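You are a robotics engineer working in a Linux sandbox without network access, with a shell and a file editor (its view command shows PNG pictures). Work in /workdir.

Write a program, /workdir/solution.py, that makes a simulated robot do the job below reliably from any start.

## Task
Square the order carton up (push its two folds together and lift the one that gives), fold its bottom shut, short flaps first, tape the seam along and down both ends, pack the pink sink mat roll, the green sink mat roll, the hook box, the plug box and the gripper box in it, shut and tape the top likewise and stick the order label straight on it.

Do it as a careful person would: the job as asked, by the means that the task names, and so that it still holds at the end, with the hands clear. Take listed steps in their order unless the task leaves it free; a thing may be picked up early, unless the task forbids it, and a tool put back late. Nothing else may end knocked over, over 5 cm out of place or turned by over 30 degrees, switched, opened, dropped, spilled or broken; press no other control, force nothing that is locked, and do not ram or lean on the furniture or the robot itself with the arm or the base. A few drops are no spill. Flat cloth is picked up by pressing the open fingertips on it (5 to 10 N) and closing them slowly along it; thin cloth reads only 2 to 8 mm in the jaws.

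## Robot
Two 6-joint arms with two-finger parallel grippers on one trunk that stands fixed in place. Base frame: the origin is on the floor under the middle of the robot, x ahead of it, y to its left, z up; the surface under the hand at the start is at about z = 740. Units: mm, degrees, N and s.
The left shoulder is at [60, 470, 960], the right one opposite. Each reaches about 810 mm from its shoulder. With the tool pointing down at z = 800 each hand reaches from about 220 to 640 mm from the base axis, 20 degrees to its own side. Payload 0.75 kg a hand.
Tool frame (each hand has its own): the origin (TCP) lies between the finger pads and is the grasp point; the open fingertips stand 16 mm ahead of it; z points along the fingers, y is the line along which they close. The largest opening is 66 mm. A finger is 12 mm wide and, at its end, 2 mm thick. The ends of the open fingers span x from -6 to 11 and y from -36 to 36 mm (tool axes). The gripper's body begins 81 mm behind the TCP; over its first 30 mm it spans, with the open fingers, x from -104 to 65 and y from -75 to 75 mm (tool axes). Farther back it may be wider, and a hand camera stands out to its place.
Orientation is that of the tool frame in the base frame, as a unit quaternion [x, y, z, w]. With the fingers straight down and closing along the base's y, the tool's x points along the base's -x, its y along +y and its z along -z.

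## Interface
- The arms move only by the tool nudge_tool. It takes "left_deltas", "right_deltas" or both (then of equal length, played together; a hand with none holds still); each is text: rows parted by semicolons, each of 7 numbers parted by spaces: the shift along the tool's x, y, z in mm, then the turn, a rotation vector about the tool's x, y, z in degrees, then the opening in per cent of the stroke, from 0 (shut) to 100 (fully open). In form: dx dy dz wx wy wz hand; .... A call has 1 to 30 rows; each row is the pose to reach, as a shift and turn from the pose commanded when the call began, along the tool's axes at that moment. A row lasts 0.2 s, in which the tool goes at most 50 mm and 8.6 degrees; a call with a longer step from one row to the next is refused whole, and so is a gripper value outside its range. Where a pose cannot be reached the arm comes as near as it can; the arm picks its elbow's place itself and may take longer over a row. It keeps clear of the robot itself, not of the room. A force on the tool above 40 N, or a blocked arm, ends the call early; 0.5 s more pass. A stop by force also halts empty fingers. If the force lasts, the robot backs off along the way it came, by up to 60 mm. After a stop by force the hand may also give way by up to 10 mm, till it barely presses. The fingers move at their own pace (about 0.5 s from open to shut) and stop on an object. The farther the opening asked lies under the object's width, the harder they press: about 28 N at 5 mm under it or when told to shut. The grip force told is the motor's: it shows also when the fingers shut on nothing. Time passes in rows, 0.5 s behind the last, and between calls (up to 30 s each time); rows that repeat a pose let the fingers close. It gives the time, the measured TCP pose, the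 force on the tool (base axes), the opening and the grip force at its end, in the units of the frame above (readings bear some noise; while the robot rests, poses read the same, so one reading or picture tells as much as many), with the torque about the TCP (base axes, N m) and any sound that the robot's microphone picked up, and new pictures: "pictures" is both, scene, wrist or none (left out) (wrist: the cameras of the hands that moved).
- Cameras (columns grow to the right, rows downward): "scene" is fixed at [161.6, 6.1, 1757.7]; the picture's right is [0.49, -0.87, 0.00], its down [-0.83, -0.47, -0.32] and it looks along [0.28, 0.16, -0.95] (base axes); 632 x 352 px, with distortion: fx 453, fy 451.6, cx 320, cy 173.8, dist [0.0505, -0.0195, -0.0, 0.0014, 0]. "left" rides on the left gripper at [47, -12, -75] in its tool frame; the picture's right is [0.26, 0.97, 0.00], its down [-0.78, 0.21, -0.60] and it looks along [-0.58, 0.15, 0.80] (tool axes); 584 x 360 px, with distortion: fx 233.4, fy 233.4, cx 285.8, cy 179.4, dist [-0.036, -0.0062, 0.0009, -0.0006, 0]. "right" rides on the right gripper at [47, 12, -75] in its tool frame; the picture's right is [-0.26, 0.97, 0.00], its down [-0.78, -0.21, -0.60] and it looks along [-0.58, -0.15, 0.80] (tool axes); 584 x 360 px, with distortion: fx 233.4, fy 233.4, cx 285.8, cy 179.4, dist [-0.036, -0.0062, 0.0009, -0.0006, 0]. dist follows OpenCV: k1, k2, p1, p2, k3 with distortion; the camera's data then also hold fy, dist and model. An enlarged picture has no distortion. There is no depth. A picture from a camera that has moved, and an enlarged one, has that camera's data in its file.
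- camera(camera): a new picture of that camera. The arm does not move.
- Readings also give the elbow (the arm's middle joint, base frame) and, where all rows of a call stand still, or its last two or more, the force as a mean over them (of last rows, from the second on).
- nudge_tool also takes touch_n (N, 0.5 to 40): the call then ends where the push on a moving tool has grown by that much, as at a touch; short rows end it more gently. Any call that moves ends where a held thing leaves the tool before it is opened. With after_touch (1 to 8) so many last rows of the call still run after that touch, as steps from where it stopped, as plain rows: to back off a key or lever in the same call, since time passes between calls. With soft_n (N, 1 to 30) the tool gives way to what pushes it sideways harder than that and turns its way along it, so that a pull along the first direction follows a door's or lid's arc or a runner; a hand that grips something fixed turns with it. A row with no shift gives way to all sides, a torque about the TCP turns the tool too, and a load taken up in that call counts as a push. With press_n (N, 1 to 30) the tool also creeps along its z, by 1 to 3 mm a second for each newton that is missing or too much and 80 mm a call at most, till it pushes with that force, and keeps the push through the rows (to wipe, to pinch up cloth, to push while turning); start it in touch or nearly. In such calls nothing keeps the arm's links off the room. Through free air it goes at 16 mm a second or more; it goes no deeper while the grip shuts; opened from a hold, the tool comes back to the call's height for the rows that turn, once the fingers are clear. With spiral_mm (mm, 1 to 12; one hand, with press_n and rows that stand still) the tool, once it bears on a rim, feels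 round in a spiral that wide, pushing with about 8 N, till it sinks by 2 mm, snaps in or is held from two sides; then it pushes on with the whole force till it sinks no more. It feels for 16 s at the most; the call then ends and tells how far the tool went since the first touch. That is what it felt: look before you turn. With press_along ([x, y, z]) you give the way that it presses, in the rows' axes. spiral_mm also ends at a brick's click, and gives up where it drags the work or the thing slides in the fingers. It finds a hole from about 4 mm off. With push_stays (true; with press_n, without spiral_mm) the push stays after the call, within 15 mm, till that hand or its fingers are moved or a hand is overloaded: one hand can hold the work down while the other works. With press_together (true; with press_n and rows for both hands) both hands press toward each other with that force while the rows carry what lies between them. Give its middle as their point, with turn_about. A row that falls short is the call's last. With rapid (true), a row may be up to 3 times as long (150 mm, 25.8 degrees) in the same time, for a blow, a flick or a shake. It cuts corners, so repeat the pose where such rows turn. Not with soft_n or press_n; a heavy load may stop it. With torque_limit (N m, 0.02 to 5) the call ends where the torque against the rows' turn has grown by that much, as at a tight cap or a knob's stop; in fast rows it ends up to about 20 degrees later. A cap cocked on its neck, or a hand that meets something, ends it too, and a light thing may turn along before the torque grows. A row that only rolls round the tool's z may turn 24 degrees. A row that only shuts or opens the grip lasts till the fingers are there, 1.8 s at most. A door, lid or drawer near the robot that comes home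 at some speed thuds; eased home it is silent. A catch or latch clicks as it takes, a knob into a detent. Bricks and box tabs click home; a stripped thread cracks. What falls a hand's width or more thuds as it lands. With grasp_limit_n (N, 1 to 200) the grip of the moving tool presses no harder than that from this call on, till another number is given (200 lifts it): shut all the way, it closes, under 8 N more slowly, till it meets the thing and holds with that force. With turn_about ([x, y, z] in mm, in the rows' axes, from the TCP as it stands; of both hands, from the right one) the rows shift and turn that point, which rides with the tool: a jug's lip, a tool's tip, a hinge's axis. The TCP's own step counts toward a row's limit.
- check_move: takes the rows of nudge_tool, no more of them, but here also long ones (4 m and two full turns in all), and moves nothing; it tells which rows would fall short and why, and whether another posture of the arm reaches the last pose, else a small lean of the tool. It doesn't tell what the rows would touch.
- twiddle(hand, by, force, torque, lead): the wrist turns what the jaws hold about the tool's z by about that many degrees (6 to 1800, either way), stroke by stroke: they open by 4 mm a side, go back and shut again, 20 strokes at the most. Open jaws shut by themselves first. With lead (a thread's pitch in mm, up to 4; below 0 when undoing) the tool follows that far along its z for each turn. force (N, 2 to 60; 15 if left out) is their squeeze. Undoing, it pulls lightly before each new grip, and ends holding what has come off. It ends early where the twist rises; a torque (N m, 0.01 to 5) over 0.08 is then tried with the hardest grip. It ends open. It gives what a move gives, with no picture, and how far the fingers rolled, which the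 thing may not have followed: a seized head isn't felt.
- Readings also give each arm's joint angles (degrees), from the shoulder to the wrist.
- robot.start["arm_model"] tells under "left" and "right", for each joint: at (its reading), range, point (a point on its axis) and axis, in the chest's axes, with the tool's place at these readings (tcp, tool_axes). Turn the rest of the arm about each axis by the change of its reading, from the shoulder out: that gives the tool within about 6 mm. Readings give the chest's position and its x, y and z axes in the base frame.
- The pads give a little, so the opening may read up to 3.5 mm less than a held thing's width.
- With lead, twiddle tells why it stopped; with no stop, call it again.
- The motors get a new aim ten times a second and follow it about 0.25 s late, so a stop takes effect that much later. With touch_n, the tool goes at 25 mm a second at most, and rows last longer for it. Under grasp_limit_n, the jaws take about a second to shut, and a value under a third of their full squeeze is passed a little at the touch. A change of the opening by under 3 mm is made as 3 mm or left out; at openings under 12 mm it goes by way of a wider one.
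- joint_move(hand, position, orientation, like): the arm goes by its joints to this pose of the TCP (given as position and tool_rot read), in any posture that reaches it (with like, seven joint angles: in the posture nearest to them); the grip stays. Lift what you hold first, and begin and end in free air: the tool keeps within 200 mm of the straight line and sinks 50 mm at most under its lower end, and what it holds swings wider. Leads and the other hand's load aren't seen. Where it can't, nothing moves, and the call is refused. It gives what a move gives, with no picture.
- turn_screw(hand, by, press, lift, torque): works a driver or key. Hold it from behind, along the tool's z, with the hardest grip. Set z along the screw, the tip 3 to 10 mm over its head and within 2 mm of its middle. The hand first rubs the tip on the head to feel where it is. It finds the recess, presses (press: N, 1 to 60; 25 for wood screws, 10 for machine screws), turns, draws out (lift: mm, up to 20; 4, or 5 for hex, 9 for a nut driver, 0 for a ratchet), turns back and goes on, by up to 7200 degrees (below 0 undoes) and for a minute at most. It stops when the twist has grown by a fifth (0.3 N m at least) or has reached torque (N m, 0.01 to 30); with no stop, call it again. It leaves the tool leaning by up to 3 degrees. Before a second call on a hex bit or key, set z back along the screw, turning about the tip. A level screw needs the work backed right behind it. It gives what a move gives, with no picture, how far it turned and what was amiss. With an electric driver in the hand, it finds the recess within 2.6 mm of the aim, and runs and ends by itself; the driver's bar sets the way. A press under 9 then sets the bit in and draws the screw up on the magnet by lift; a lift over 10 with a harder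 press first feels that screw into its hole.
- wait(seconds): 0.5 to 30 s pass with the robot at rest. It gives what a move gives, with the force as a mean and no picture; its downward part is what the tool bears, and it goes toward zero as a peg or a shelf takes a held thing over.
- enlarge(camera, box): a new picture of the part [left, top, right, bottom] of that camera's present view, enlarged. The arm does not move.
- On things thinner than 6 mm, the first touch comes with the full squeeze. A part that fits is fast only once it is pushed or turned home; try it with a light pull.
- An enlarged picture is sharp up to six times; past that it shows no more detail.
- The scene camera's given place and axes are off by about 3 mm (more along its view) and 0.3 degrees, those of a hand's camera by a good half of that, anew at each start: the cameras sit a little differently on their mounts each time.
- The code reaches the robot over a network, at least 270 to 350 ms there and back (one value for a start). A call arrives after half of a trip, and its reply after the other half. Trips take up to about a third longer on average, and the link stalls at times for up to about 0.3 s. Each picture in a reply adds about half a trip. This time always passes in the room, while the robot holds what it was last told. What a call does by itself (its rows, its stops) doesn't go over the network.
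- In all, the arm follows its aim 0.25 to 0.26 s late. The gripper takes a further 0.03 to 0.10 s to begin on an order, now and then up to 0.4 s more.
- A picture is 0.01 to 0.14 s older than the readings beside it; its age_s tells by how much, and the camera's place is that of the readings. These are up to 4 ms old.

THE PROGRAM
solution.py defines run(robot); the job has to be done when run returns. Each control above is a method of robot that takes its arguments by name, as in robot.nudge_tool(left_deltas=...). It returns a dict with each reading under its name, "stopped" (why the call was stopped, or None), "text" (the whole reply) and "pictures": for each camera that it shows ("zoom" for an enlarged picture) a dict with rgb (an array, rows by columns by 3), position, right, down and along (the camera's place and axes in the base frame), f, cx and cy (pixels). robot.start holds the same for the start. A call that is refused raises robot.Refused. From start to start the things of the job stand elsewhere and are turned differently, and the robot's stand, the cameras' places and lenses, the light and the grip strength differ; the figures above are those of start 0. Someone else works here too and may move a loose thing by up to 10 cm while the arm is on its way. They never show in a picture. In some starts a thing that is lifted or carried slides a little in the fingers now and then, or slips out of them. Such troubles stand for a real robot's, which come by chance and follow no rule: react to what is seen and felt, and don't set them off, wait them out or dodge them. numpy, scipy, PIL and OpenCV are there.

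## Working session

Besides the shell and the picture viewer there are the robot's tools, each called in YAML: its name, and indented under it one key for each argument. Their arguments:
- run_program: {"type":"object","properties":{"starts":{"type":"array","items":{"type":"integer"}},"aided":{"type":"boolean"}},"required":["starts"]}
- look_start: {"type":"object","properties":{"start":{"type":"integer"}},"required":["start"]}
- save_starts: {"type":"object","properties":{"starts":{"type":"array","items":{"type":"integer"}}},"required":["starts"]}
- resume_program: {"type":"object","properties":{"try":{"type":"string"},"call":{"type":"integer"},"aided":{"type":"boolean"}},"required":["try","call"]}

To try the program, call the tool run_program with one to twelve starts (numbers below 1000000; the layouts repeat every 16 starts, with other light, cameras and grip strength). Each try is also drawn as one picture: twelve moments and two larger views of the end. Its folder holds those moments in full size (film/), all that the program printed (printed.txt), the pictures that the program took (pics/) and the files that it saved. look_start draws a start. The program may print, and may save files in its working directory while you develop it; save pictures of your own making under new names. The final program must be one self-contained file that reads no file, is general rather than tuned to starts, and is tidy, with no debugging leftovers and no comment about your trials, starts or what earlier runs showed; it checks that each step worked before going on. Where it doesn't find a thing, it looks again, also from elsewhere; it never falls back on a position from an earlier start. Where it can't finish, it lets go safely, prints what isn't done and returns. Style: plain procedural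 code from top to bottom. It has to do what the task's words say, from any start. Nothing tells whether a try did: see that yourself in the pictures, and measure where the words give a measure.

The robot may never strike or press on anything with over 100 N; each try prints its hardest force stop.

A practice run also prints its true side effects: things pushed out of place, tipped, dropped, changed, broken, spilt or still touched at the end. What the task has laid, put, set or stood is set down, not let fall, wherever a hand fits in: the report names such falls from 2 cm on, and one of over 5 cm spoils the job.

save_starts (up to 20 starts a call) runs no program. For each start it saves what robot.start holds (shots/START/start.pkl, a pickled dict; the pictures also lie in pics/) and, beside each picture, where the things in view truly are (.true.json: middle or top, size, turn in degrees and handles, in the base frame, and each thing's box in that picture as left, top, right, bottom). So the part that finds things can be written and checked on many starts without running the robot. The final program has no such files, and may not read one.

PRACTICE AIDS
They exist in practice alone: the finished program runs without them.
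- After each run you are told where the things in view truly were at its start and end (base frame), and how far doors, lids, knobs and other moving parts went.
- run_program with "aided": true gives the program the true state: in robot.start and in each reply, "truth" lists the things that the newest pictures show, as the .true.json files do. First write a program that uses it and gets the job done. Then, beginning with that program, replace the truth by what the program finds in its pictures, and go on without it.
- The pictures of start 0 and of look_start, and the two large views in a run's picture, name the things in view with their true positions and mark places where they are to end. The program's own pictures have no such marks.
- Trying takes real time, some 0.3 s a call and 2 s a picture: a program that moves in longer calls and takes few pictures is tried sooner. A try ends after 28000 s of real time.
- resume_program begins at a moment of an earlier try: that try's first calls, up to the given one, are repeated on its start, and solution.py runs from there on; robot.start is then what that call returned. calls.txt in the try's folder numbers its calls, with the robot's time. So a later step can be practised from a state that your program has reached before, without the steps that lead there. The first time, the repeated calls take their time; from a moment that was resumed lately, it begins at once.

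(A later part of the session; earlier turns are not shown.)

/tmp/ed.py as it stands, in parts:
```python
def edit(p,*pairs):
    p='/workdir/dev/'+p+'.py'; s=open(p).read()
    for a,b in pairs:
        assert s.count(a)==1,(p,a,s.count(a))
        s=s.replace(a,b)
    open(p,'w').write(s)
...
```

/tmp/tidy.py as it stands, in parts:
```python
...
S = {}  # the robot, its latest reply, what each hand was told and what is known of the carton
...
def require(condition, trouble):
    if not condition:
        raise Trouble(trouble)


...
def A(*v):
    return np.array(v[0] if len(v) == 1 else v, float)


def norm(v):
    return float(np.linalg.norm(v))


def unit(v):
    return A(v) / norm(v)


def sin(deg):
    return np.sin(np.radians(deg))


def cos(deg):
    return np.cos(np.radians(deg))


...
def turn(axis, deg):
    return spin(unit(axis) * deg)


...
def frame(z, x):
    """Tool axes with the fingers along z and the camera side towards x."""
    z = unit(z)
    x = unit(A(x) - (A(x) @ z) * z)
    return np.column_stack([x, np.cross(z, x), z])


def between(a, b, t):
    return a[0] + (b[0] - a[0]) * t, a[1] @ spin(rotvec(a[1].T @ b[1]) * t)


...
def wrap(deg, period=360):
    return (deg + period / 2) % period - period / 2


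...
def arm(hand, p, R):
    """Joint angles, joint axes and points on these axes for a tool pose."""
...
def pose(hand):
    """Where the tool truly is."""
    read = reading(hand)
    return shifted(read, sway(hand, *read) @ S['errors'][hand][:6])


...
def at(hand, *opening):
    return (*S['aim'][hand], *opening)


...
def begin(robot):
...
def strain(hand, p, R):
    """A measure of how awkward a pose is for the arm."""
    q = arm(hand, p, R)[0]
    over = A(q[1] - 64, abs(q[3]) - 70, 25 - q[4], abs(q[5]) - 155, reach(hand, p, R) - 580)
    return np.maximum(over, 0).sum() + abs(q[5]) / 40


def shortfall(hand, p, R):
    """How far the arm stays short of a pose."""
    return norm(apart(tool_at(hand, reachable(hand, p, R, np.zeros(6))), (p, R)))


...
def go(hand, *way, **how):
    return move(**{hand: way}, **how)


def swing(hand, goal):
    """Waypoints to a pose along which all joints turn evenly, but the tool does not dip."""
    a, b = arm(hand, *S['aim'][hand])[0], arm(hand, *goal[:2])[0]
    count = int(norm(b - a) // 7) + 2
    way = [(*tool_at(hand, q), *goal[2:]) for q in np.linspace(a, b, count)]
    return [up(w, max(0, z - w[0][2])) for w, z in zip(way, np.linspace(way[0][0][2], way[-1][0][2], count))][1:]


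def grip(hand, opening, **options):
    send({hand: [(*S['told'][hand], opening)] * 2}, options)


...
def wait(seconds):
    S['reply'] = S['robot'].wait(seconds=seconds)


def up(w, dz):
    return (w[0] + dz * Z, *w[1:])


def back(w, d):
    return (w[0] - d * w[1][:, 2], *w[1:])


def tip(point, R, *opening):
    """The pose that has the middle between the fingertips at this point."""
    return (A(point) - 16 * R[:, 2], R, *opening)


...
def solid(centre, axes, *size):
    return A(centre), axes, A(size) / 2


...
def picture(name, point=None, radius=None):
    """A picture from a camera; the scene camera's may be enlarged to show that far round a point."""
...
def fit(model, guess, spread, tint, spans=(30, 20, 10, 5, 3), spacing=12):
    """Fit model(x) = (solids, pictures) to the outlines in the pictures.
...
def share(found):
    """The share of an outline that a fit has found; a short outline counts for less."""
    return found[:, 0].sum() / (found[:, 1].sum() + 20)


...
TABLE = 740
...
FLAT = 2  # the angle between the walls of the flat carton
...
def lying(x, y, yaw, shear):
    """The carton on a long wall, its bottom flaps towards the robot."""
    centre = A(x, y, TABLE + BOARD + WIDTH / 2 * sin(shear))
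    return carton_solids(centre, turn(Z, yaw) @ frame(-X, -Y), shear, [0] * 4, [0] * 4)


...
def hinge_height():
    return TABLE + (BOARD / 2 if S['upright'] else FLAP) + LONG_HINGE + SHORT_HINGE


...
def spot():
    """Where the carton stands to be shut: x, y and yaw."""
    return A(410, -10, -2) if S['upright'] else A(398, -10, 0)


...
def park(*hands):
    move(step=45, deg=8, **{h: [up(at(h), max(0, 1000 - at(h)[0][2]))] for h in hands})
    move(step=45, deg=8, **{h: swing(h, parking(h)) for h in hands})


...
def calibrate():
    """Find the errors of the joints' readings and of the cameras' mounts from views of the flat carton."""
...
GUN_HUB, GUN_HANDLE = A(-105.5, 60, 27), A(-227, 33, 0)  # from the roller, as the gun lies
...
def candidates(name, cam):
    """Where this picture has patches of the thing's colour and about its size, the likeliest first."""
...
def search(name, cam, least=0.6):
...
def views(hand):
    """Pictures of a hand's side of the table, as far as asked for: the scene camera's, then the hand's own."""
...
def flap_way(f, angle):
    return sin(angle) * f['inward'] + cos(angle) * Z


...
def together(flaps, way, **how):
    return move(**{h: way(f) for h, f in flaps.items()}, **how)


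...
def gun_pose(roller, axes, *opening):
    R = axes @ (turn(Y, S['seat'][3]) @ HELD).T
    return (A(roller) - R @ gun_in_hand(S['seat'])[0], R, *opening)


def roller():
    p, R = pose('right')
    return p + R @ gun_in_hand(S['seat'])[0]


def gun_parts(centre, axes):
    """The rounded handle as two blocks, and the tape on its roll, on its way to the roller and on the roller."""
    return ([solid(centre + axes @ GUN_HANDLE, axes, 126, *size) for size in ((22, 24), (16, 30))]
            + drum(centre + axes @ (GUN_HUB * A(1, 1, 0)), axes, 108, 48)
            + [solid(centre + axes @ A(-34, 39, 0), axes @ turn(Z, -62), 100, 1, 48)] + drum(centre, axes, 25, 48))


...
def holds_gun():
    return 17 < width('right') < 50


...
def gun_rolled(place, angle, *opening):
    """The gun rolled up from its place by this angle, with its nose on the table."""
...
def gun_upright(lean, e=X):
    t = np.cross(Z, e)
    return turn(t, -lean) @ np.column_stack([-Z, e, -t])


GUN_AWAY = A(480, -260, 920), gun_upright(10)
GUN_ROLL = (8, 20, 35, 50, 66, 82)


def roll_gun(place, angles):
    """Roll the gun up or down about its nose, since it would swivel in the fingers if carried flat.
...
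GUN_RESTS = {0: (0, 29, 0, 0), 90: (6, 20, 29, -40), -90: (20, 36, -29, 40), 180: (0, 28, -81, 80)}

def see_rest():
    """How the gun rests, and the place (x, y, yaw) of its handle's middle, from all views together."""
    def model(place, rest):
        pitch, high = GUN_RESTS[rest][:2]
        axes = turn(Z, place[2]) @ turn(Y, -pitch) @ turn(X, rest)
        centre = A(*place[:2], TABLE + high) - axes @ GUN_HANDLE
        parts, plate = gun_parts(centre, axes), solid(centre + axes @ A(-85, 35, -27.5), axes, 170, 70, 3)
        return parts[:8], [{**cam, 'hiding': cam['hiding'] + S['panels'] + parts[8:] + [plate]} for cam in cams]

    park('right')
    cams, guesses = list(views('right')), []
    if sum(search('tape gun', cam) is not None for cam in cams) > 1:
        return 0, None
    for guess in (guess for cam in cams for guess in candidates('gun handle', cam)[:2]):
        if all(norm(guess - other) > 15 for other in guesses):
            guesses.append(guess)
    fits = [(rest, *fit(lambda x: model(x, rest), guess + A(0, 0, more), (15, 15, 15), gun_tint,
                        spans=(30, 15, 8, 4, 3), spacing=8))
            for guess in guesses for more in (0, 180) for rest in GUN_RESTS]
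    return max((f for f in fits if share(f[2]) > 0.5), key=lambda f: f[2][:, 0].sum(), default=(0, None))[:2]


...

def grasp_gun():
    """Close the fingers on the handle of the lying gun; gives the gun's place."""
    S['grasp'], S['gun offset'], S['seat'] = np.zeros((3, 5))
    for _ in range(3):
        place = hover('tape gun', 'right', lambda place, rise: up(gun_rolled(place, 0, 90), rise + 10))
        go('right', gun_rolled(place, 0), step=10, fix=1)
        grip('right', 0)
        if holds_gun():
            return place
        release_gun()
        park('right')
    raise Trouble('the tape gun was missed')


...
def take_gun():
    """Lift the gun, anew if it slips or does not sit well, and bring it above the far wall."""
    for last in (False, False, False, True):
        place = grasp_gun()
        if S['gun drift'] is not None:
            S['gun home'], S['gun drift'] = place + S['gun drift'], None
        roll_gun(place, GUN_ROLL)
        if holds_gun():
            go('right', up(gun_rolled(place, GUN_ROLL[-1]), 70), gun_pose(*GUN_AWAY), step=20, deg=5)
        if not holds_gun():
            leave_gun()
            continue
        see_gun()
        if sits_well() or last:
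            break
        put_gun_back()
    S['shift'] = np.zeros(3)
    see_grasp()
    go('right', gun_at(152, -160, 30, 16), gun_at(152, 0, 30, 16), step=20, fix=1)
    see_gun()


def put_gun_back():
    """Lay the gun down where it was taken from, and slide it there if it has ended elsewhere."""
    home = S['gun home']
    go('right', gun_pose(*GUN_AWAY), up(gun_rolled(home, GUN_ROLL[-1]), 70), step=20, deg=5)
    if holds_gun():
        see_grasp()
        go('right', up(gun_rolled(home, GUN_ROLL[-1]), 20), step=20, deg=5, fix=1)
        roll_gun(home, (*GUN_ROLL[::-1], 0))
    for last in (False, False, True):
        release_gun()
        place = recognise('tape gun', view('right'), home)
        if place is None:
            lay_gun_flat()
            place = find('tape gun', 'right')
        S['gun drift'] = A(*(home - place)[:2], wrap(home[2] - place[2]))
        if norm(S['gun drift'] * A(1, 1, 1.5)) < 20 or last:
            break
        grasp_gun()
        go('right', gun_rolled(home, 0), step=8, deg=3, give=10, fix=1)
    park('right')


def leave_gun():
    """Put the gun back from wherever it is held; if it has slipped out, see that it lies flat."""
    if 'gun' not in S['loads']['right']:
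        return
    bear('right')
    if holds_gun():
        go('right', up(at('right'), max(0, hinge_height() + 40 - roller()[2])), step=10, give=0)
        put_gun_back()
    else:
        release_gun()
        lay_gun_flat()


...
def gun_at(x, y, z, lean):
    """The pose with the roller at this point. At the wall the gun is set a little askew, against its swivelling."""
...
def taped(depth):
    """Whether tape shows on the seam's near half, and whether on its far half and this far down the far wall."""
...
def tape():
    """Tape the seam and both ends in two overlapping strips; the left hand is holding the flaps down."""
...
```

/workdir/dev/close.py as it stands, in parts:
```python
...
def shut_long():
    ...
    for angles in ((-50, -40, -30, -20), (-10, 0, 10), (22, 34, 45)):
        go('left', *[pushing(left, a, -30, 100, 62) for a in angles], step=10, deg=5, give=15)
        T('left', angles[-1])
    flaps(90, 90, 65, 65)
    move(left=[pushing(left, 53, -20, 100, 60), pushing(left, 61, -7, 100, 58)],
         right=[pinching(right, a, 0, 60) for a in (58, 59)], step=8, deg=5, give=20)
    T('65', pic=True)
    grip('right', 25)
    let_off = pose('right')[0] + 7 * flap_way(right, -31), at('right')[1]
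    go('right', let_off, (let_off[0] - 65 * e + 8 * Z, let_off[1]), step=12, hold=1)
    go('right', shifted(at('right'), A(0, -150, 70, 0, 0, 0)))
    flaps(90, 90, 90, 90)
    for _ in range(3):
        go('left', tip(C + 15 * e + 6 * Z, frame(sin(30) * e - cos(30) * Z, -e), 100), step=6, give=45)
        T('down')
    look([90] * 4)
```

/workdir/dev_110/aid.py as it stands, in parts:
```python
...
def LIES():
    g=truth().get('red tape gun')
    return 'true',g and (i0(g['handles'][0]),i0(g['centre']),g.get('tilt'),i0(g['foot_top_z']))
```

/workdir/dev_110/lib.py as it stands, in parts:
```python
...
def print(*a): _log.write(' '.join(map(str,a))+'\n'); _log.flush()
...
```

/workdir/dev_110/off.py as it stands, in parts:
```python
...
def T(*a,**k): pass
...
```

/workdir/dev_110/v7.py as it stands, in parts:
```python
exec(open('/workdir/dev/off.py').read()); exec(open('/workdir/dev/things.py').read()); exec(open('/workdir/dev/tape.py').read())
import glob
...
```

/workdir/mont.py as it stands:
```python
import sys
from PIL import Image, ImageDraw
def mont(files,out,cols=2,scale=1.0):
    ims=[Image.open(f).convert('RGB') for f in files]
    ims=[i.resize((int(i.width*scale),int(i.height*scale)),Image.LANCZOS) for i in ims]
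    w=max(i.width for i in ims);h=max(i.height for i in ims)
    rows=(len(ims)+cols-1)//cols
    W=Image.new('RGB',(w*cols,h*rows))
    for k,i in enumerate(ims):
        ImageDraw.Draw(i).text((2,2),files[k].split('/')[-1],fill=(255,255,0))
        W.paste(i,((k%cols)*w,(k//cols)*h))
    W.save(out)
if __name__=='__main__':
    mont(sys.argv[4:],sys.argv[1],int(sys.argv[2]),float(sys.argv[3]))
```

```bash
cd /workdir && cat > /tmp/e.py <<'E'
exec(open('/tmp/ed.py').read())
edit('close',("""    let_off = pose('right')[0] + 7 * flap_way(right, -31), at('right')[1]
    go('right', let_off, (let_off[0] - 65 * e + 8 * Z, let_off[1]), step=12, hold=1)
""","""    p, R = pose('right')[0] + 7 * flap_way(right, -31), at('right')[1]
    go('right', (p, R), (p - 62 * e + 20 * flap_way(right, 45), R), step=12, hold=1)
"""))
E
python3 /tmp/e.py; cat /tmp/t1.py; echo ------; cat /tmp/t2.py; echo -----; cat dev/e47.py; echo ----; cat dev/things.py; tail -5 runs/111_start138/calls.txt | cut -c1-200; ls runs/111_start138/pics | tail -12; ls runs/111_start138 runs/111_start138/film
```

```text
def report(tag):
    r = S['reply']
    line = f"{tag} t={r['time_s']} w={width('right'):.1f} f={r['right_finger_force']} z={pose('right')[0][2]:.0f} F={r['right_force']} {r['stopped']} {S['heard']}"
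    if holds_gun():
        see_grasp()
        line += f" {S['grasp']} {S['grasp known']}"
    print(line)


def test(robot):
    S['loads']['right'] = {'gun': (-4.5 * Z, HELD @ (GUN_MASS - GUN_GRIP))}
    S['opening']['right'] = 0
    retell()
    S['grasp'], S['gun offset'] = A(-9, 0, 1, 10, 0), np.zeros(5)
    S['seat'] = S['grasp'] + S['gun offset']
    home = A(468, -356, 3)
    report('start')
    a, b = gun_pose(*GUN_AWAY), up(gun_rolled(home, GUN_ROLL[-1]), 70)
    go('right', a, step=20, deg=5)
    report('A')
    for t in (0.25, 0.5, 0.75, 1):
        go('right', between(a, b, t), step=20, deg=5)
        report(t)
    for dz in (-25, -50):
        go('right', up(b, dz), step=20, deg=5)
        report(dz)
------
def report(tag):
    r = S['reply']
    line = f"{tag} t={r['time_s']} w={width('right'):.1f} f={r['right_finger_force']} z={pose('right')[0][2]:.0f} F={r['right_force']} {r['stopped']} {S['heard']}"
    if holds_gun():
        see_grasp()
        line += f" {S['grasp']} {S['grasp known']}"
    print(line)


def test(robot):
    S['loads']['right'] = {'gun': (-4.5 * Z, HELD @ (GUN_MASS - GUN_GRIP))}
    S['opening']['right'] = 0
    retell()
    S['grasp'], S['gun offset'] = A(-9, 0, 1, 10, 0), np.zeros(5)
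    S['seat'] = S['grasp'] + S['gun offset']
    home = A(468, -356, 3)
    a, b = gun_pose(*GUN_AWAY), up(gun_rolled(home, GUN_ROLL[-1]), 70)
    for k in range(5):
        go('right', a, b, step=20, deg=5)
        report('H')
        if not holds_gun():
            print(S['reply']['text'])
            break
        go('right', a, up(a, 100), step=20, deg=5)
        report('up')
-----
def drop(mode):
    place=grasp_gun()
    if S['gun drift'] is not None: S['gun home'],S['gun drift']=place+S['gun drift'],None
    roll_gun(place,GUN_ROLL)
    top=gun_rolled(place,82)
    if mode==1: go('right',up(top,25),step=20,deg=5)
    if mode==2: go('right',up(top,70),step=20,deg=5)
    if mode==3: go('right',up(top,70),between(up(top,70),gun_pose(*GUN_AWAY),0.4),step=20,deg=5)
    grip('right',60); wait(1); snap((450,-380,780),260); print('DROPPED',mode,LIES())
def home_it():
    home=S['gun home']
    for last in (False,False,True):
        place=find('tape gun','right'); print('DRIFT',i0(home-place),LIES())
        if norm(A(*(home-place)[:2],1.5*wrap(home[2]-place[2])))<20 or last: break
        grasp_gun(); go('right', gun_rolled(home, 0), step=8, deg=3, give=10, fix=1); release_gun(); park('right')
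def run(robot):
    begin(robot); S['robot']=Proxy(robot)
    mode=int(abs(sum(robot.start['left_position']))*10)%4
    try:
        calibrate(); S['panels']=lying(*S['carton'][:3],FLAT)
        drop(mode); leave_gun(); home_it()
        drop(0); release_gun()
        rest,place=see_rest()
        if rest==90:
            keep=GUN_RESTS[90]; GUN_RESTS[90]=(6,20,-24,42)
            tip_gun(rest,place); GUN_RESTS[90]=keep; print('STAGED')
        lay_gun_flat(); home_it()
        print('ALL DONE')
    except Trouble as e: print('TROUBLE',e)
----


# ---------------------------------------------------------------- the goods, the tape gun and the label

GUN_HUB, GUN_HANDLE = A(-105.5, 60, 27), A(-227, 33, 0)  # from the roller, as the gun lies

# For each thing: a colour, and the size and middle height of what shows in it (of the gun, its hub).
# The boxes and the gun are looked for on the right, the rolls and the label on the left.
THINGS = {
    'pink sink mat roll': (tinted(-6, 20, 0.15, 0.62), A(200, 37.5, 37.5), 20),
    'green sink mat roll': (tinted(114, 34, 0.13), A(200, 37.5, 37.5), 20),
    'hook box': (tinted(174, 19, 0.14), A(80, 45, 35), 17.5),
    'plug box': (tinted(47, 11, 0.33), A(50, 50, 35), 17.5),
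    'gripper box': (pale, A(70, 40, 30), 15),
    'tape gun': (tinted(3, 11, 0.4), A(71, 71, 1), 56),
    'gun handle': (tinted(3, 11, 0.4), A(126, 30, 22), 25),
    'label': (pale, A(114, 76, 1), 74.5),
}


def drum(centre, axes, diameter, length):
    """A cylinder along the third axis, as a prism of six blocks."""
    return [solid(centre, axes @ turn(Z, a), diameter * 0.99, diameter * 0.265, length) for a in range(0, 180, 30)]


def shape(name, x, y, yaw):
    _, size, height = THINGS[name]
    centre, axes = A(x, y, TABLE + height), turn(Z, yaw)
    if name == 'tape gun':
        return drum(centre, axes, *size[1:]) + [solid(centre + axes @ (GUN_HANDLE - GUN_HUB), axes, 126, 22, 30)]
    if 'roll' in name:
        return drum(centre, axes @ frame(X, Z), size[1], size[0])
    return [solid(centre, axes, *size)]


def candidates(name, cam):
    """Where this picture has patches of the thing's colour and about its size, the likeliest first."""
    tint, size, height = THINGS[name]
    side, out = 1 if 'roll' in name or name == 'label' else -1, []
    patches = sorted(blobs(cam, tint, TABLE + height), key=lambda patch: norm(patch[1] - size[:2] - size[2] / 4))
    for centre, sides, yaw in patches:
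        fitting = (sides > 0.4 * size[:2]).all() and (sides < size[:2] + 12 + 1.8 * size[2]).all()
        on_its_side = 220 < centre[0] < 800 and -80 < side * centre[1] < 600
        if fitting and on_its_side and all(norm(centre - other[:2]) > 15 for other in out):
            out.append(A(*centre, yaw))
    return out[:4]


def recognise(name, cam, guess, turns=(0,), least=0.55):
    """The thing's place (x, y, yaw), if this share of its outline fits the picture near the guess."""
    cam = {**cam, 'hiding': cam['hiding'] + S['panels']}
    fits = [fit(lambda x: (shape(name, *x), [cam]), guess + A(0, 0, more), (15, 15, 15), THINGS[name][0],
                spans=(25, 15, 8, 4, 3), spacing=6) for more in turns]
    place, ((found, shown),) = max(fits, key=lambda f: f[1][0, 0])
    T('recognise', name, cam['name'], f1(place), found, shown, SEEN(name, cam, guess, turns))
    return place if found > max(15, least * shown) else None


def search(name, cam, least=0.6):
    turns = range(0, 360, 20) if name == 'tape gun' else (0, -10, 10) if 'roll' in name else range(0, 180, 30)
    for guess in candidates(name, cam):
        radius = 200 if name == 'tape gun' else 120
        close = view('scene', A(*guess[:2], TABLE + 30), radius) if cam['name'] == 'scene' else cam
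        place = recognise(name, close, guess, turns, least)
        if place is not None:
            return place
    return None


def views(hand):
    """Pictures of a hand's side of the table, as far as asked for: the scene camera's, then the hand's own."""
    side = SIDE[hand]
    yield view('scene', A(450, 330 * side, TABLE), 330)
    for x, y, heading in ((420, 300, -80), (290, 300, 0), (440, 200, 60), (500, 330, 0), (350, 330, -110)):
        go(hand, up(at(hand), max(0, 990 - at(hand)[0][2])))
        go(hand, *swing(hand, (A(x, side * y, 990), turn(Z, side * heading) @ DOWN)), hold=2)
        yield view(hand)
    park(hand)


def find(name, hand):
    """Look for a thing from place after place, and a second time with lower demands."""
    for least in (0.6, 0.45):
        for cam in views(hand):
            place = search(name, cam, least)
            if place is not None:
                return place
    raise Trouble(f'the {name} was not found')


def hover(name, hand, over):
    """Bring the hand down to over(place, rise), looking at the thing on the way; begin anew if it has moved."""
    def sighted():
        for camera in ('scene', hand) if name == 'label' else (hand, 'scene'):
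            cam = view(hand) if camera == hand else view('scene', A(*place[:2], TABLE + 50), 120)
            seen = recognise(name, cam, place, least=least)
            if seen is not None:
                return seen
        return None

    place = find(name, hand)
    for least in (0.55, 0.55, 0.45, 0.4):
        for rise in (120, 45):
            go(hand, *swing(hand, over(place, rise)), step=40, fix=1)
            seen = sighted()
            T('note', 'hover', rise, WHERE(name))
            if seen is None or norm(seen - place) > 12:
                break
            place = seen
        else:
            return place
        go(hand, over(place, 120))
        place = seen if seen is not None else search(name, view(hand))
        if place is None:
            park(hand)
            place = find(name, hand)
    raise Trouble(f'the {name} could not be made out from close by')
1665 2901.0 s nudge_tool
1666 2902.4 s nudge_tool
1667 2904.2 s nudge_tool
1668 2905.2 s nudge_tool
1669 2906.9 s nudge_tool
977_right.json
977_right.png
981_zoom.json
981_zoom.png
982_zoom.json
982_zoom.png
983_zoom.json
983_zoom.png
986_right.json
986_right.png
989_right.json
989_right.png
runs/111_start138:
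calls.txt
film
film.png
pics
printed.txt
solution.py

runs/111_start138/film:
00_0s.png
01_61s.png
02_156s.png
03_253s.png
04_392s.png
05_753s.png
06_933s.png
07_1279s.png
08_1575s.png
09_1940s.png
10_2647s.png
11_2907s.png
```

```bash
cd /workdir && sed -n 130,230p dev/see.py; cat dev/calib.py
```

```text
    tangent = project(cam, placed(solids, which, local + along)) - pixels
    normal = tangent[:, ::-1] * A(1, -1) / (np.linalg.norm(tangent, axis=1, keepdims=True) + 1e-9)
    a, b = (first_hit(cam, pixels + s * normal, solids + cam['hiding']) for s in (-0.3, 0.3))
    normal[a < 0] *= -1
    good = ((a < 0) != (b < 0)) & (np.maximum(a, b) < len(solids))
    good &= in_picture(cam, pixels)
    return np.flatnonzero(good), pixels[good], normal[good]


def sample(image, pixels):
    pixels = pixels.astype(np.float32)
    return cv2.remap(image, pixels[..., 0], pixels[..., 1], cv2.INTER_LINEAR, borderMode=cv2.BORDER_REPLICATE)


def find_edges(rgb, tinted, pixels, normal, span):
    """How far along each normal the thing's colour ends, and whether it clearly does.

    Within a short span a sharp change counts too, since the floor has the colour of cardboard.
    """
    if not len(pixels):
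        return np.zeros(0), np.zeros(0, bool)
    steps = np.arange(-span - 4, span + 5)
    line = pixels[:, None] + steps[:, None] * normal[:, None]
    mask, colours = sample(tinted, line), sample(rgb, line)
    within, beyond = (mask[:, :-6] + mask[:, 1:-5]) / 2, (mask[:, 5:-1] + mask[:, 6:]) / 2
    change = np.linalg.norm(colours[:, 2:] - colours[:, :-2], axis=2)
    sharp = (span <= 5) & (within > 0.45) & (change[:, 2:-2] > 0.16 * np.linalg.norm(colours[:, 1:-5], axis=2))
    score = np.where((within - beyond > 0.45) | sharp, change[:, 2:-2], 0) * np.exp(-(steps[3:-3] / span) ** 2)
    best, rows = score[:, 1:-1].argmax(1) + 3, np.arange(len(pixels))
    before, peak, after = (change[rows, best + k] for k in (-1, 0, 1))
    shift = np.clip(0.5 * (after - before) / np.maximum(2 * peak - before - after, 1e-6), -1, 1)
    return steps[best + 1] + shift, score[rows, best - 2] > 0


def fit(model, guess, spread, tint, spans=(30, 20, 10, 5, 3), spacing=12):
    """Fit model(x) = (solids, pictures) to the outlines in the pictures.

    Gives x and, for each picture, how many outline points were found in place and how many should show.
    """
    x, spread = A(guess), A(spread)
    solids, cams = model(x)
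    points = edge_points(solids, spacing)
    images = [(cam['rgb'].astype(np.float32), tint(cam['rgb']).astype(np.float32)) for cam in cams]
    for span in spans:
        solids, cams = model(x)
        marks = []
        for cam, image in zip(cams, images):
            chosen, pixels, normal = outline(cam, solids, points)
            offset, clear = find_edges(*image, pixels, normal, span)
            marks.append((chosen[clear], (pixels + offset[:, None] * normal)[clear], normal[clear], len(chosen)))

        def gaps(x):
            solids, cams = model(x)
            P = placed(solids, *points[:2])
            return [((project(cam, P[k]) - edge) * normal).sum(1) for cam, (k, edge, normal, _) in zip(cams, marks)]

        r = np.concatenate(gaps(x))
        J = np.column_stack([(np.concatenate(gaps(x + 0.01 * d)) - r) / 0.01 for d in np.diag(spread)])
        step = np.zeros(len(x))
        for scale in np.geomspace(span, span / 5, 8):
            weight = 1 / (1 + ((r + J @ step) / scale) ** 2) ** 2 / (span / 2) ** 2
            step = -np.linalg.solve(J.T * weight @ J + np.eye(len(x)), J.T * weight @ r + (x - guess) / spread)
        x = x + step * spread
    return x, A([((abs(g) < 2).sum(), m[3]) for g, m in zip(gaps(x), marks)])


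def share(found):
    """The share of an outline that a fit has found; a short outline counts for less."""
    return found[:, 0].sum() / (found[:, 1].sum() + 20)


def tinted(hue, within, least, most=1.01, bright=0.1):
    """A test for pixels of about this hue whose saturation lies between two bounds."""
    def test(rgb):
        smooth = cv2.GaussianBlur(rgb.astype(np.float32) / 255, (0, 0), 0.6)
        h, s, v = cv2.split(cv2.cvtColor(smooth, cv2.COLOR_RGB2HSV))
        return (abs(wrap(h - hue)) <= within) & (s >= least) & (s < most) & (v > bright)
    return test


def pale(rgb):
    """Pixels that are about white: less blue than the table, and less yellow than cardboard."""
    r, g, b = cv2.split(cv2.GaussianBlur(rgb.astype(np.float32), (0, 0), 0.6))
    return (b < 1.06 * r) & (b > 0.68 * r) & (abs(2 * g - r - b) < 0.16 * g) & (g > 90)


CARDBOARD = tinted(30, 13, 0.27, 0.75)


def blobs(cam, tint, z):
    """Patches of a colour, cut at several levels of brightness, as rectangles at height z: (centre, sides, yaw)."""
    out, chosen = [], tint(cam['rgb'])
    for level in (0, 90, 130, 175, 235, 310):
        mask = (chosen & (cam['rgb'].max(2) > level)).astype(np.uint8)
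        mask = cv2.morphologyEx(cv2.medianBlur(mask, 3), cv2.MORPH_OPEN, np.ones((3, 3)))
        for rim in cv2.findContours(mask, cv2.RETR_EXTERNAL, cv2.CHAIN_APPROX_SIMPLE)[0]:
            centre, (a, b), yaw = cv2.minAreaRect(at_height(cam, rim, z)[:, :2].astype(np.float32))
            out.append((A(centre), A(max(a, b), min(a, b)), wrap(yaw + 90 * (a < b), 180)))
    return out


# ---------------------------------------------------------------- calibration

DOWN = frame(-Z, -X)
WORK = A(430, 20, 780)

# Postures of the left arm from which its camera sees the flat carton; the right arm mirrors them.
VIEWS = A([[10, 22, 112, -100, 58, -103], [-35, 47, 53, -38, 60, -100], [-78, 36, 66, 30, 68, -57],
           [-42, 19, 96, 0, 65, 8], [-65, 3, 122, 70, 44, 74], [-9, 48, 50, -23, 101, 121]])


def parking(hand):
    """The pose at rest in which the arm hides the least of the table from the scene camera."""
    def rest(waist, out, high):
        M = turn(Z, waist)
        return S['shoulder'][hand] + M @ A(out, -25, high), M @ DOWN, 100

    def hidden(place):
        covered = first_hit(lens, pixels, arm_solids(hand, *place[:2], 66)) >= 0
        return covered @ weights + norm(place[0] - folded[0][0]) / 12000

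    lens = with_arrays(S['lens'])
    points = np.mgrid[270:660:20, -450:451:20, 760:901:140].reshape(3, -1).T
    weights = np.where(abs(points[:, 1]) < 200, 3, points[:, 2] < 800)
    pixels, weights = project(lens, points), weights / weights.sum()
    folded = [rest(waist, 190, 160) for waist in (0, -30, -60, -90)]
    stretched = [rest(waist, 480, 40) for waist in (-60, -90, -120) if hand == 'right']
    return min(folded + stretched, key=hidden)


def park(*hands):
    move(step=45, deg=8, **{h: [up(at(h), max(0, 1000 - at(h)[0][2]))] for h in hands})
    move(step=45, deg=8, **{h: swing(h, parking(h)) for h in hands})


def survey():
    shots = [picture('scene', WORK, 230)]
    for h in HANDS:
        for q in VIEWS * A(SIDE[h], 1, 1, SIDE[h], 1, SIDE[h]):
            go(h, *swing(h, tool_at(h, q)), step=45, deg=8, hold=2)
            shots.append(picture(h))
        park(h)
    return shots + [picture('scene', WORK, 230)]


def colour_gains(cams):
    """Gains that give the table its true colour in a camera's pictures: it is the bluest large thing there."""
    x, y = np.mgrid[320:630:8, -560:561:8].reshape(2, -1)
    colours = []
    for cam in cams:
        pixels = project(cam, np.column_stack([x, y, np.full(len(x), TABLE)]))
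        pixels = pixels[in_picture(cam, pixels) & (first_hit(cam, pixels, cam['hiding']) < 0)].astype(int)
        colours.append(cam['rgb'][pixels[:, 1], pixels[:, 0]] + 1.0)
    colours = np.vstack(colours)
    blue = np.log(colours[:, 2] / colours[:, 0])
    return A(120, 130, 138) / np.median(colours[abs(blue - np.percentile(blue, 80)) < 0.08], 0)


def calibrate():
    """Find the errors of the joints' readings and of the cameras' mounts from views of the flat carton."""
    def errors(x):
        return {'scene': x[3:9], 'left': x[9:21], 'right': x[21:]}

    def model(x):
        return lying(*x[:3], FLAT), [righted(cam, errors(x)) for cam in shots]

    spread = np.r_[15, 15, 4, 4, 4, 6, [0.3] * 3, 2 * ([1] * 3 + [2.5] * 3 + [2] * 3 + [0.17] * 3)]
    park(*HANDS)
    for _ in range(3):
        shots = survey()
        S['gains'] = {name: colour_gains([cam for cam in shots if cam['name'] == name]) for name in S['errors']}
        shots = [balanced(cam) for cam in shots]
        patches = [patch for cam in shots for patch in blobs(cam, CARDBOARD, TABLE + 8)]
        patches.sort(key=lambda patch: norm(patch[1] - A(LENGTH + WIDTH, 2 * (FLAP + LONG_HINGE))))
        for centre, _, yaw in patches[:5]:
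            guess = np.r_[centre, wrap(yaw + 90, 180), np.zeros(30)]
            x, found = fit(model, guess, spread, CARDBOARD, spans=(45, 35, 25, 15, 8, 4, 3, 3))
            T('calib', f1(x), i0(100 * found[:, 0] / (found[:, 1] + 1e-9)))
            if (found[:, 0] >= 0.5 * found[:, 1] - 5).all():
                S['errors'], S['carton'] = errors(x), np.r_[x[:3], FLAT]
                S['aim'], S['trim'] = {h: pose(h) for h in HANDS}, {h: np.zeros(6) for h in HANDS}
                return
    raise Trouble('the flat carton was not found')
```

```bash
cd /workdir/runs/111_start138 && python3 /workdir/mont.py /tmp/m.png 2 1.0 film/11_2907s.png film/10_2647s.png pics/981_zoom.png pics/983_zoom.png pics/986_right.png pics/989_right.png; cat printed.txt; python3 -c "
import cv2;print(cv2.imread('film/11_2907s.png').shape)"
```

```text
Done: find the carton.
Done: square the carton up.
Done: stand it bottom up.
Done: shut and tape the bottom.
Done: turn the carton over.
Done: pack the goods.
Stopped, as the tape gun has fallen out of reach. Not done: shut and tape the top; stick the label on.
(400, 640, 3)
```

View /tmp/m.png

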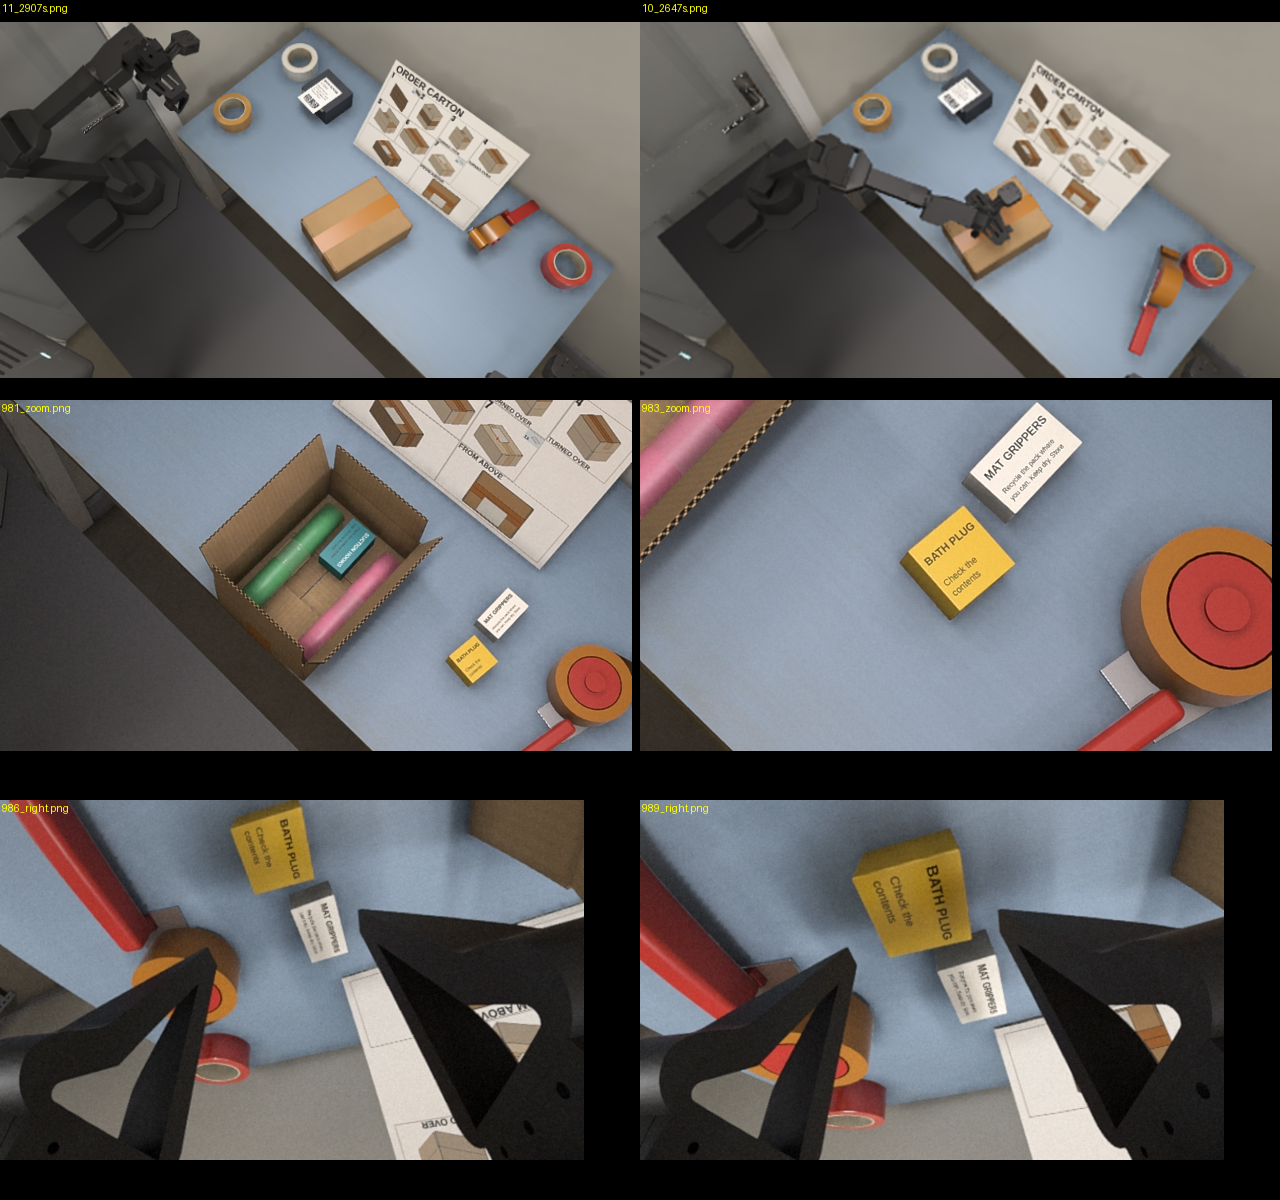

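```bash
cd /workdir && cp -r dev /tmp/dev_pre117 && cat > /tmp/e.py <<'E'
exec(open('/tmp/ed.py').read())
edit('tape',
("""GUN_AWAY = A(480, -260, 920), gun_upright(10)
GUN_ROLL = (8, 20, 35, 50, 66, 82)
""","""def gun_beside():
    \"\"\"The gun on its way, beside the carton and level with its upper side.\"\"\"
    return gun_pose(A(480, -260, hinge_height()), gun_upright(35))


GUN_ROLL = (8, 20, 35, 50, 66, 82)
"""),
("""go('right', up(gun_rolled(place, GUN_ROLL[-1]), 70), gun_pose(*GUN_AWAY), step=20, deg=5)""",
 """go('right', up(gun_rolled(place, GUN_ROLL[-1]), 70), gun_beside(), step=20, deg=5)"""),
("""go('right', gun_pose(*GUN_AWAY), up(gun_rolled(home, GUN_ROLL[-1]), 70), step=20, deg=5)""",
 """go('right', gun_beside(), up(gun_rolled(home, GUN_ROLL[-1]), 70), step=20, deg=5)"""),
("hinge_height() + 40 - roller()[2]","hinge_height() + 55 - roller()[2]"),
)
s=open('dev/tape.py').read()
a=s.index("def see_rest():"); b=s.index("def grasp_gun():")
s=s[:a]+'''def gun_resting(rest, place):
    """The roller and axes of a gun that rests in this way with its handle's middle at this place."""
    pitch, high = GUN_RESTS[rest][:2]
    axes = turn(Z, place[2]) @ turn(Y, -pitch) @ turn(X, rest)
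    return A(*place[:2], TABLE + high) - axes @ GUN_HANDLE, axes


def gun_handle(place, aside=0):
    """The place of the handle's middle when the gun lies flat with its hub at this place."""
    return place + turn(Z, place[2]) @ (GUN_HANDLE - GUN_HUB + aside * Y) * A(1, 1, 0)


def see_rest():
    """How the gun rests, and the place (x, y, yaw) of its handle's middle, from all views together."""
    def model(place, rest):
        centre, axes = gun_resting(rest, place)
        parts, plate = gun_parts(centre, axes), solid(centre + axes @ A(-85, 35, -27.5), axes, 170, 70, 3)
        return parts[:8], [{**cam, 'hiding': cam['hiding'] + S['panels'] + parts[8:] + [plate]} for cam in cams]

    park('right')
    cams, guesses = list(views('right')), []
    flat = [place for place in (search('tape gun', cam) for cam in cams) if place is not None]
    if len(flat) > 1:
        T('note', 'rests', 'flat', LIES())
        return 0, gun_handle(flat[0])
    for guess in (guess for cam in cams for guess in candidates('gun handle', cam)[:2]):
        if all(norm(guess - other) > 15 for other in guesses):
            guesses.append(guess)
    fits = [(rest, *fit(lambda x: model(x, rest), guess + A(0, 0, more), (15, 15, 15), gun_tint,
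                        spans=(30, 15, 8, 4, 3), spacing=8))
            for guess in guesses for more in (0, 180) for rest in GUN_RESTS]
    T('note', 'rests', [(r, i0(x), round(float(share(f)), 2), int(f[:, 0].sum())) for r, x, f in sorted(fits, key=lambda f: -share(f[2]))[:1]], LIES())
    return max((f for f in fits if share(f[2]) > 0.5), key=lambda f: f[2][:, 0].sum(), default=(0, None))[:2]


def hook_gun(rest, place):
    """Put the shut fingers behind the gun's roll, and draw it nearer."""
    centre, axes = gun_resting(rest, place)
    ahead = turn(Z, place[2]) @ X
    behind = centre + axes @ (GUN_HUB * A(1, 1, 0)) - 85 * ahead
    out = unit((behind - S['shoulder']['right']) * A(1, 1, 0))
    hooks = [tip(behind, frame(sin(lean) * out - cos(lean) * Z, ahead), 0) for lean in (0, 8, 16, 24)]
    hooks = [hook for hook in hooks if shortfall('right', *hook[:2]) < 8]
    require(hooks and ahead @ out < -0.3, 'the tape gun has fallen out of reach')
    p, R, _ = hooks[0]
    go('right', *swing('right', up(hooks[0], 110)), step=40, fix=1)
    go('right', (p, R), (p + 135 * ahead, R), (p + 115 * ahead, R), step=10, give=0)
    go('right', up(at('right'), 110), step=15, give=0)


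def right_gun(rest, place, astray):
    """Take the handle from above; draw the gun home and tip it over an edge, or first turn it round in the open."""
    def held(place, angle, flip):
        axes = turn(Z, place[2])
        pivot, rolled = A(*place[:2], TABLE) + edge * axes[:, 1], axes @ turn(X, angle)
        return pivot + rolled @ A(-10, -edge, high + 5), rolled @ frame(A(sin(5), 0, -cos(5)), flip * X)

    _, high, edge, angle = GUN_RESTS[rest]
    if abs(astray) < 60:
        stops = [(gun_handle(S['gun home'], -20 - 0.8 * edge), a) for a in np.linspace(0, angle, 5)]
    else:
        stops = [(gun_handle(A(440, -410, place[2] - a)), 0) for a in np.linspace(0, np.clip(astray, -150, 150), 11)]
    ways = [[held(*stop, flip) for stop in [(place, 0)] + stops] for flip in (-1, 1)]
    way = min(ways, key=lambda way: max(strain('right', *w) for w in way))
    if shortfall('right', *way[0]) > 10:
        return hook_gun(rest, place)
    go('right', *swing('right', up((*way[0], 100), 90)), step=40, fix=1)
    go('right', up(way[0], 30), step=15, fix=1)
    go('right', way[0], step=10, give=0)
    grip('right', 0)
    T('handle', hands='right')
    if holds_gun():
        go('right', *way[1:], step=8, deg=3, give=0)
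    grip('right', 90)
    go('right', back(at('right'), 60), up(back(at('right'), 60), 90), step=12, give=0)


def lay_gun_flat():
    """Bring the gun back onto its side plate and its usual way round, if it has come down otherwise."""
    for _ in range(7):
        rest, place = see_rest()
        astray = 0 if place is None else wrap(place[2] - S['gun home'][2] - 70) + 70
        if rest == 0 and abs(astray) < 60:
            return
        right_gun(rest, place, astray)
    park('right')


'''+s[b:]
old="""        put_gun_back()
        near, far = taped(depth)
"""
new="""        try:
            put_gun_back()
        except Trouble as trouble:
            print(f'The tape gun is not back in its place, as {trouble}.')
            park('right')
        near, far = taped(depth)
"""
assert s.count(old)==1
open('dev/tape.py','w').write(s.replace(old,new))
E
python3 /tmp/e.py && grep -n "GUN_AWAY\|tip_gun" dev/{core,see,carton,calib,things,open_up,close,tape,pack,label,final}.py; python3 mk.py /tmp/tidy.py
cat > /tmp/cl2.py <<'E'
exec(open('/workdir/dev/off.py').read())
np.set_printoptions(precision=0)
for up_ in (False,True):
  S['upright']=up_; S['carton']=A(*spot(),90,90,90,90,90)
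  for seat in (A(0,0,0,6,0),A(-25,0,10,22,0),A(0,0,0,-8,0)):
    S['seat']=seat
    for home in (A(468,-356,3),A(575,-360,-10),A(440,-420,15)):
        rolled=up(gun_rolled(home,82),70); out=[]
        for a,b in ((rolled,gun_beside()),(gun_beside(),gun_at(152,-160,30,16)),(gun_at(-45,-15,130,8),gun_beside())):
            q=A([arm('right',*between(a,b,t))[0] for t in np.linspace(0,1,12)])
            out.append(f"{q.min(0)[1:]}..{q.max(0)[1:]}")
        print(up_,seat[3],home,*out)
E
python3 /tmp/cl2.py
```

```text
undefined set()
unused top ['run'] []
1981 lines; 0 long
False 6.0 [ 468. -356.    3.] [ 17. 105.  63.  91. -33.]..[ 38. 109.  93. 101.  22.] [17. 63. 93. 79. 22.]..[ 38. 105.  97.  91.  62.] [12. 73. 93. 50. 22.]..[ 18. 105. 101.  91.  77.]
False 6.0 [ 575. -360.  -10.] [ 17.  82.  66.  91. -21.]..[ 50. 105.  93. 106.  22.] [17. 63. 93. 79. 22.]..[ 38. 105.  97.  91.  62.] [12. 73. 93. 50. 22.]..[ 18. 105. 101.  91.  77.]
False 6.0 [ 440. -420.   15.] [ 17. 105.  56.  91. -35.]..[ 38. 110.  93. 104.  22.] [17. 63. 93. 79. 22.]..[ 38. 105.  97.  91.  62.] [12. 73. 93. 50. 22.]..[ 18. 105. 101.  91.  77.]
False 22.0 [ 468. -356.    3.] [  3. 108.  67.  76. -35.]..[ 24. 122.  85.  90.  35.] [ 3. 57. 78. 73. 35.]..[ 32. 108.  85.  76.  78.] [ 2. 58. 63. 53. 35.]..[ 18. 108.  85.  76. 110.]
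False 22.0 [ 575. -360.  -10.] [  3. 100.  69.  76. -25.]..[ 36. 110.  85.  92.  35.] [ 3. 57. 78. 73. 35.]..[ 32. 108.  85.  76.  78.] [ 2. 58. 63. 53. 35.]..[ 18. 108.  85.  76. 110.]
False 22.0 [ 440. -420.   15.] [  3. 108.  60.  76. -37.]..[ 25. 122.  85.  94.  35.] [ 3. 57. 78. 73. 35.]..[ 32. 108.  85.  76.  78.] [ 2. 58. 63. 53. 35.]..[ 18. 108.  85.  76. 110.]
False -8.0 [ 468. -356.    3.] [ 26.  97.  58. 103. -33.]..[ 45. 102.  98. 113.  18.] [26. 62. 98. 87. 18.]..[ 44. 102. 109. 103.  55.] [19. 78. 98. 58. 18.]..[ 26. 102. 118. 103.  58.]
False -8.0 [ 575. -360.  -10.] [ 26.  70.  64. 103. -19.]..[ 58. 102.  98. 119.  18.] [26. 62. 98. 87. 18.]..[ 44. 102. 109. 103.  55.] [19. 78. 98. 58. 18.]..[ 26. 102. 118. 103.  58.]
False -8.0 [ 440. -420.   15.] [ 26.  98.  52. 103. -36.]..[ 45. 103.  98. 115.  18.] [26. 62. 98. 87. 18.]..[ 44. 102. 109. 103.  55.] [19. 78. 98. 58. 18.]..[ 26. 102. 118. 103.  58.]
True 6.0 [ 468. -356.    3.] [ 28. 106.  63.  92. -33.]..[ 38. 110.  93. 101.   7.] [28. 71. 93. 79.  7.]..[ 43. 110.  99.  92.  48.] [19. 85. 93. 52.  7.]..[ 28. 110. 110.  92.  57.]
True 6.0 [ 575. -360.  -10.] [ 28.  82.  66.  92. -21.]..[ 50. 110.  93. 106.   7.] [28. 71. 93. 79.  7.]..[ 43. 110.  99.  92.  48.] [19. 85. 93. 52.  7.]..[ 28. 110. 110.  92.  57.]
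True 6.0 [ 440. -420.   15.] [ 28. 107.  56.  92. -35.]..[ 38. 111.  93. 104.   7.] [28. 71. 93. 79.  7.]..[ 43. 110.  99.  92.  48.] [19. 85. 93. 52.  7.]..[ 28. 110. 110.  92.  57.]
True 22.0 [ 468. -356.    3.] [ 12. 117.  67.  75. -35.]..[ 24. 122.  89.  90.  17.] [12. 71. 83. 69. 17.]..[ 34. 117.  89.  75.  62.] [ 8. 75. 76. 46. 17.]..[ 17. 117.  91.  75.  90.]
True 22.0 [ 575. -360.  -10.] [ 12. 100.  69.  75. -25.]..[ 36. 117.  89.  92.  17.] [12. 71. 83. 69. 17.]..[ 34. 117.  89.  75.  62.] [ 8. 75. 76. 46. 17.]..[ 17. 117.  91.  75.  90.]
True 22.0 [ 440. -420.   15.] [ 12. 117.  60.  75. -37.]..[ 25. 123.  89.  94.  17.] [12. 71. 83. 69. 17.]..[ 34. 117.  89.  75.  62.] [ 8. 75. 76. 46. 17.]..[ 17. 117.  91.  75.  90.]
True -8.0 [ 468. -356.    3.] [ 38.  97.  58. 105. -33.]..[ 45. 104.  95. 112.   3.] [38. 68. 95. 90.  3.]..[ 50. 104. 110. 105.  43.] [26. 87. 95. 64.  3.]..[ 38. 105. 126. 105.  43.]
True -8.0 [ 575. -360.  -10.] [ 38.  70.  64. 105. -19.]..[ 58. 104.  95. 119.   3.] [38. 68. 95. 90.  3.]..[ 50. 104. 110. 105.  43.] [26. 87. 95. 64.  3.]..[ 38. 105. 126. 105.  43.]
True -8.0 [ 440. -420.   15.] [ 38.  98.  52. 105. -36.]..[ 45. 104.  95. 115.   3.] [38. 68. 95. 90.  3.]..[ 50. 104. 110. 105.  43.] [26. 87. 95. 64.  3.]..[ 38. 105. 126. 105.  43.]
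```

```bash
cd /workdir && cat > /tmp/t4.py <<'E'


def run(robot):
    np.set_printoptions(precision=0, suppress=True, linewidth=200)
    begin(robot)
    calibrate()
    S['panels'] = lying(*S['carton'][:3], FLAT)
    real, hook = see_rest, hook_gun
    def spy():
        out = real()
        print('  rest', out[0], out[1], round(S['reply']['time_s']))
        return out
    def spy2(*a):
        print('  hook')
        return hook(*a)
    globals().update(see_rest=spy, hook_gun=spy2)
    for lean, z in ((35, 839), (35, 923), (10, 920)):
        try:
            place = grasp_gun()
            if S['gun drift'] is not None:
                S['gun home'], S['gun drift'] = place + S['gun drift'], None
            roll_gun(place, GUN_ROLL)
            go('right', up(gun_rolled(place, 82), 70), gun_pose(A(480, -260, z), gun_upright(lean)), step=20, deg=5)
            grip('right', 52)
            wait(1.5)
            grip('right', 100)
            go('right', back(at('right'), 60), step=20)
            print('drop', lean, z)
            picture('scene', A(480, -330, 780), 330)
            put_gun_back()
            print('  drift', S['gun drift'])
        except Trouble as e:
            print('TROUBLE', e)
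            park('right')
            return
E
cat /tmp/tidy.py /tmp/t4.py > solution.py
```

```text
(no output)
```

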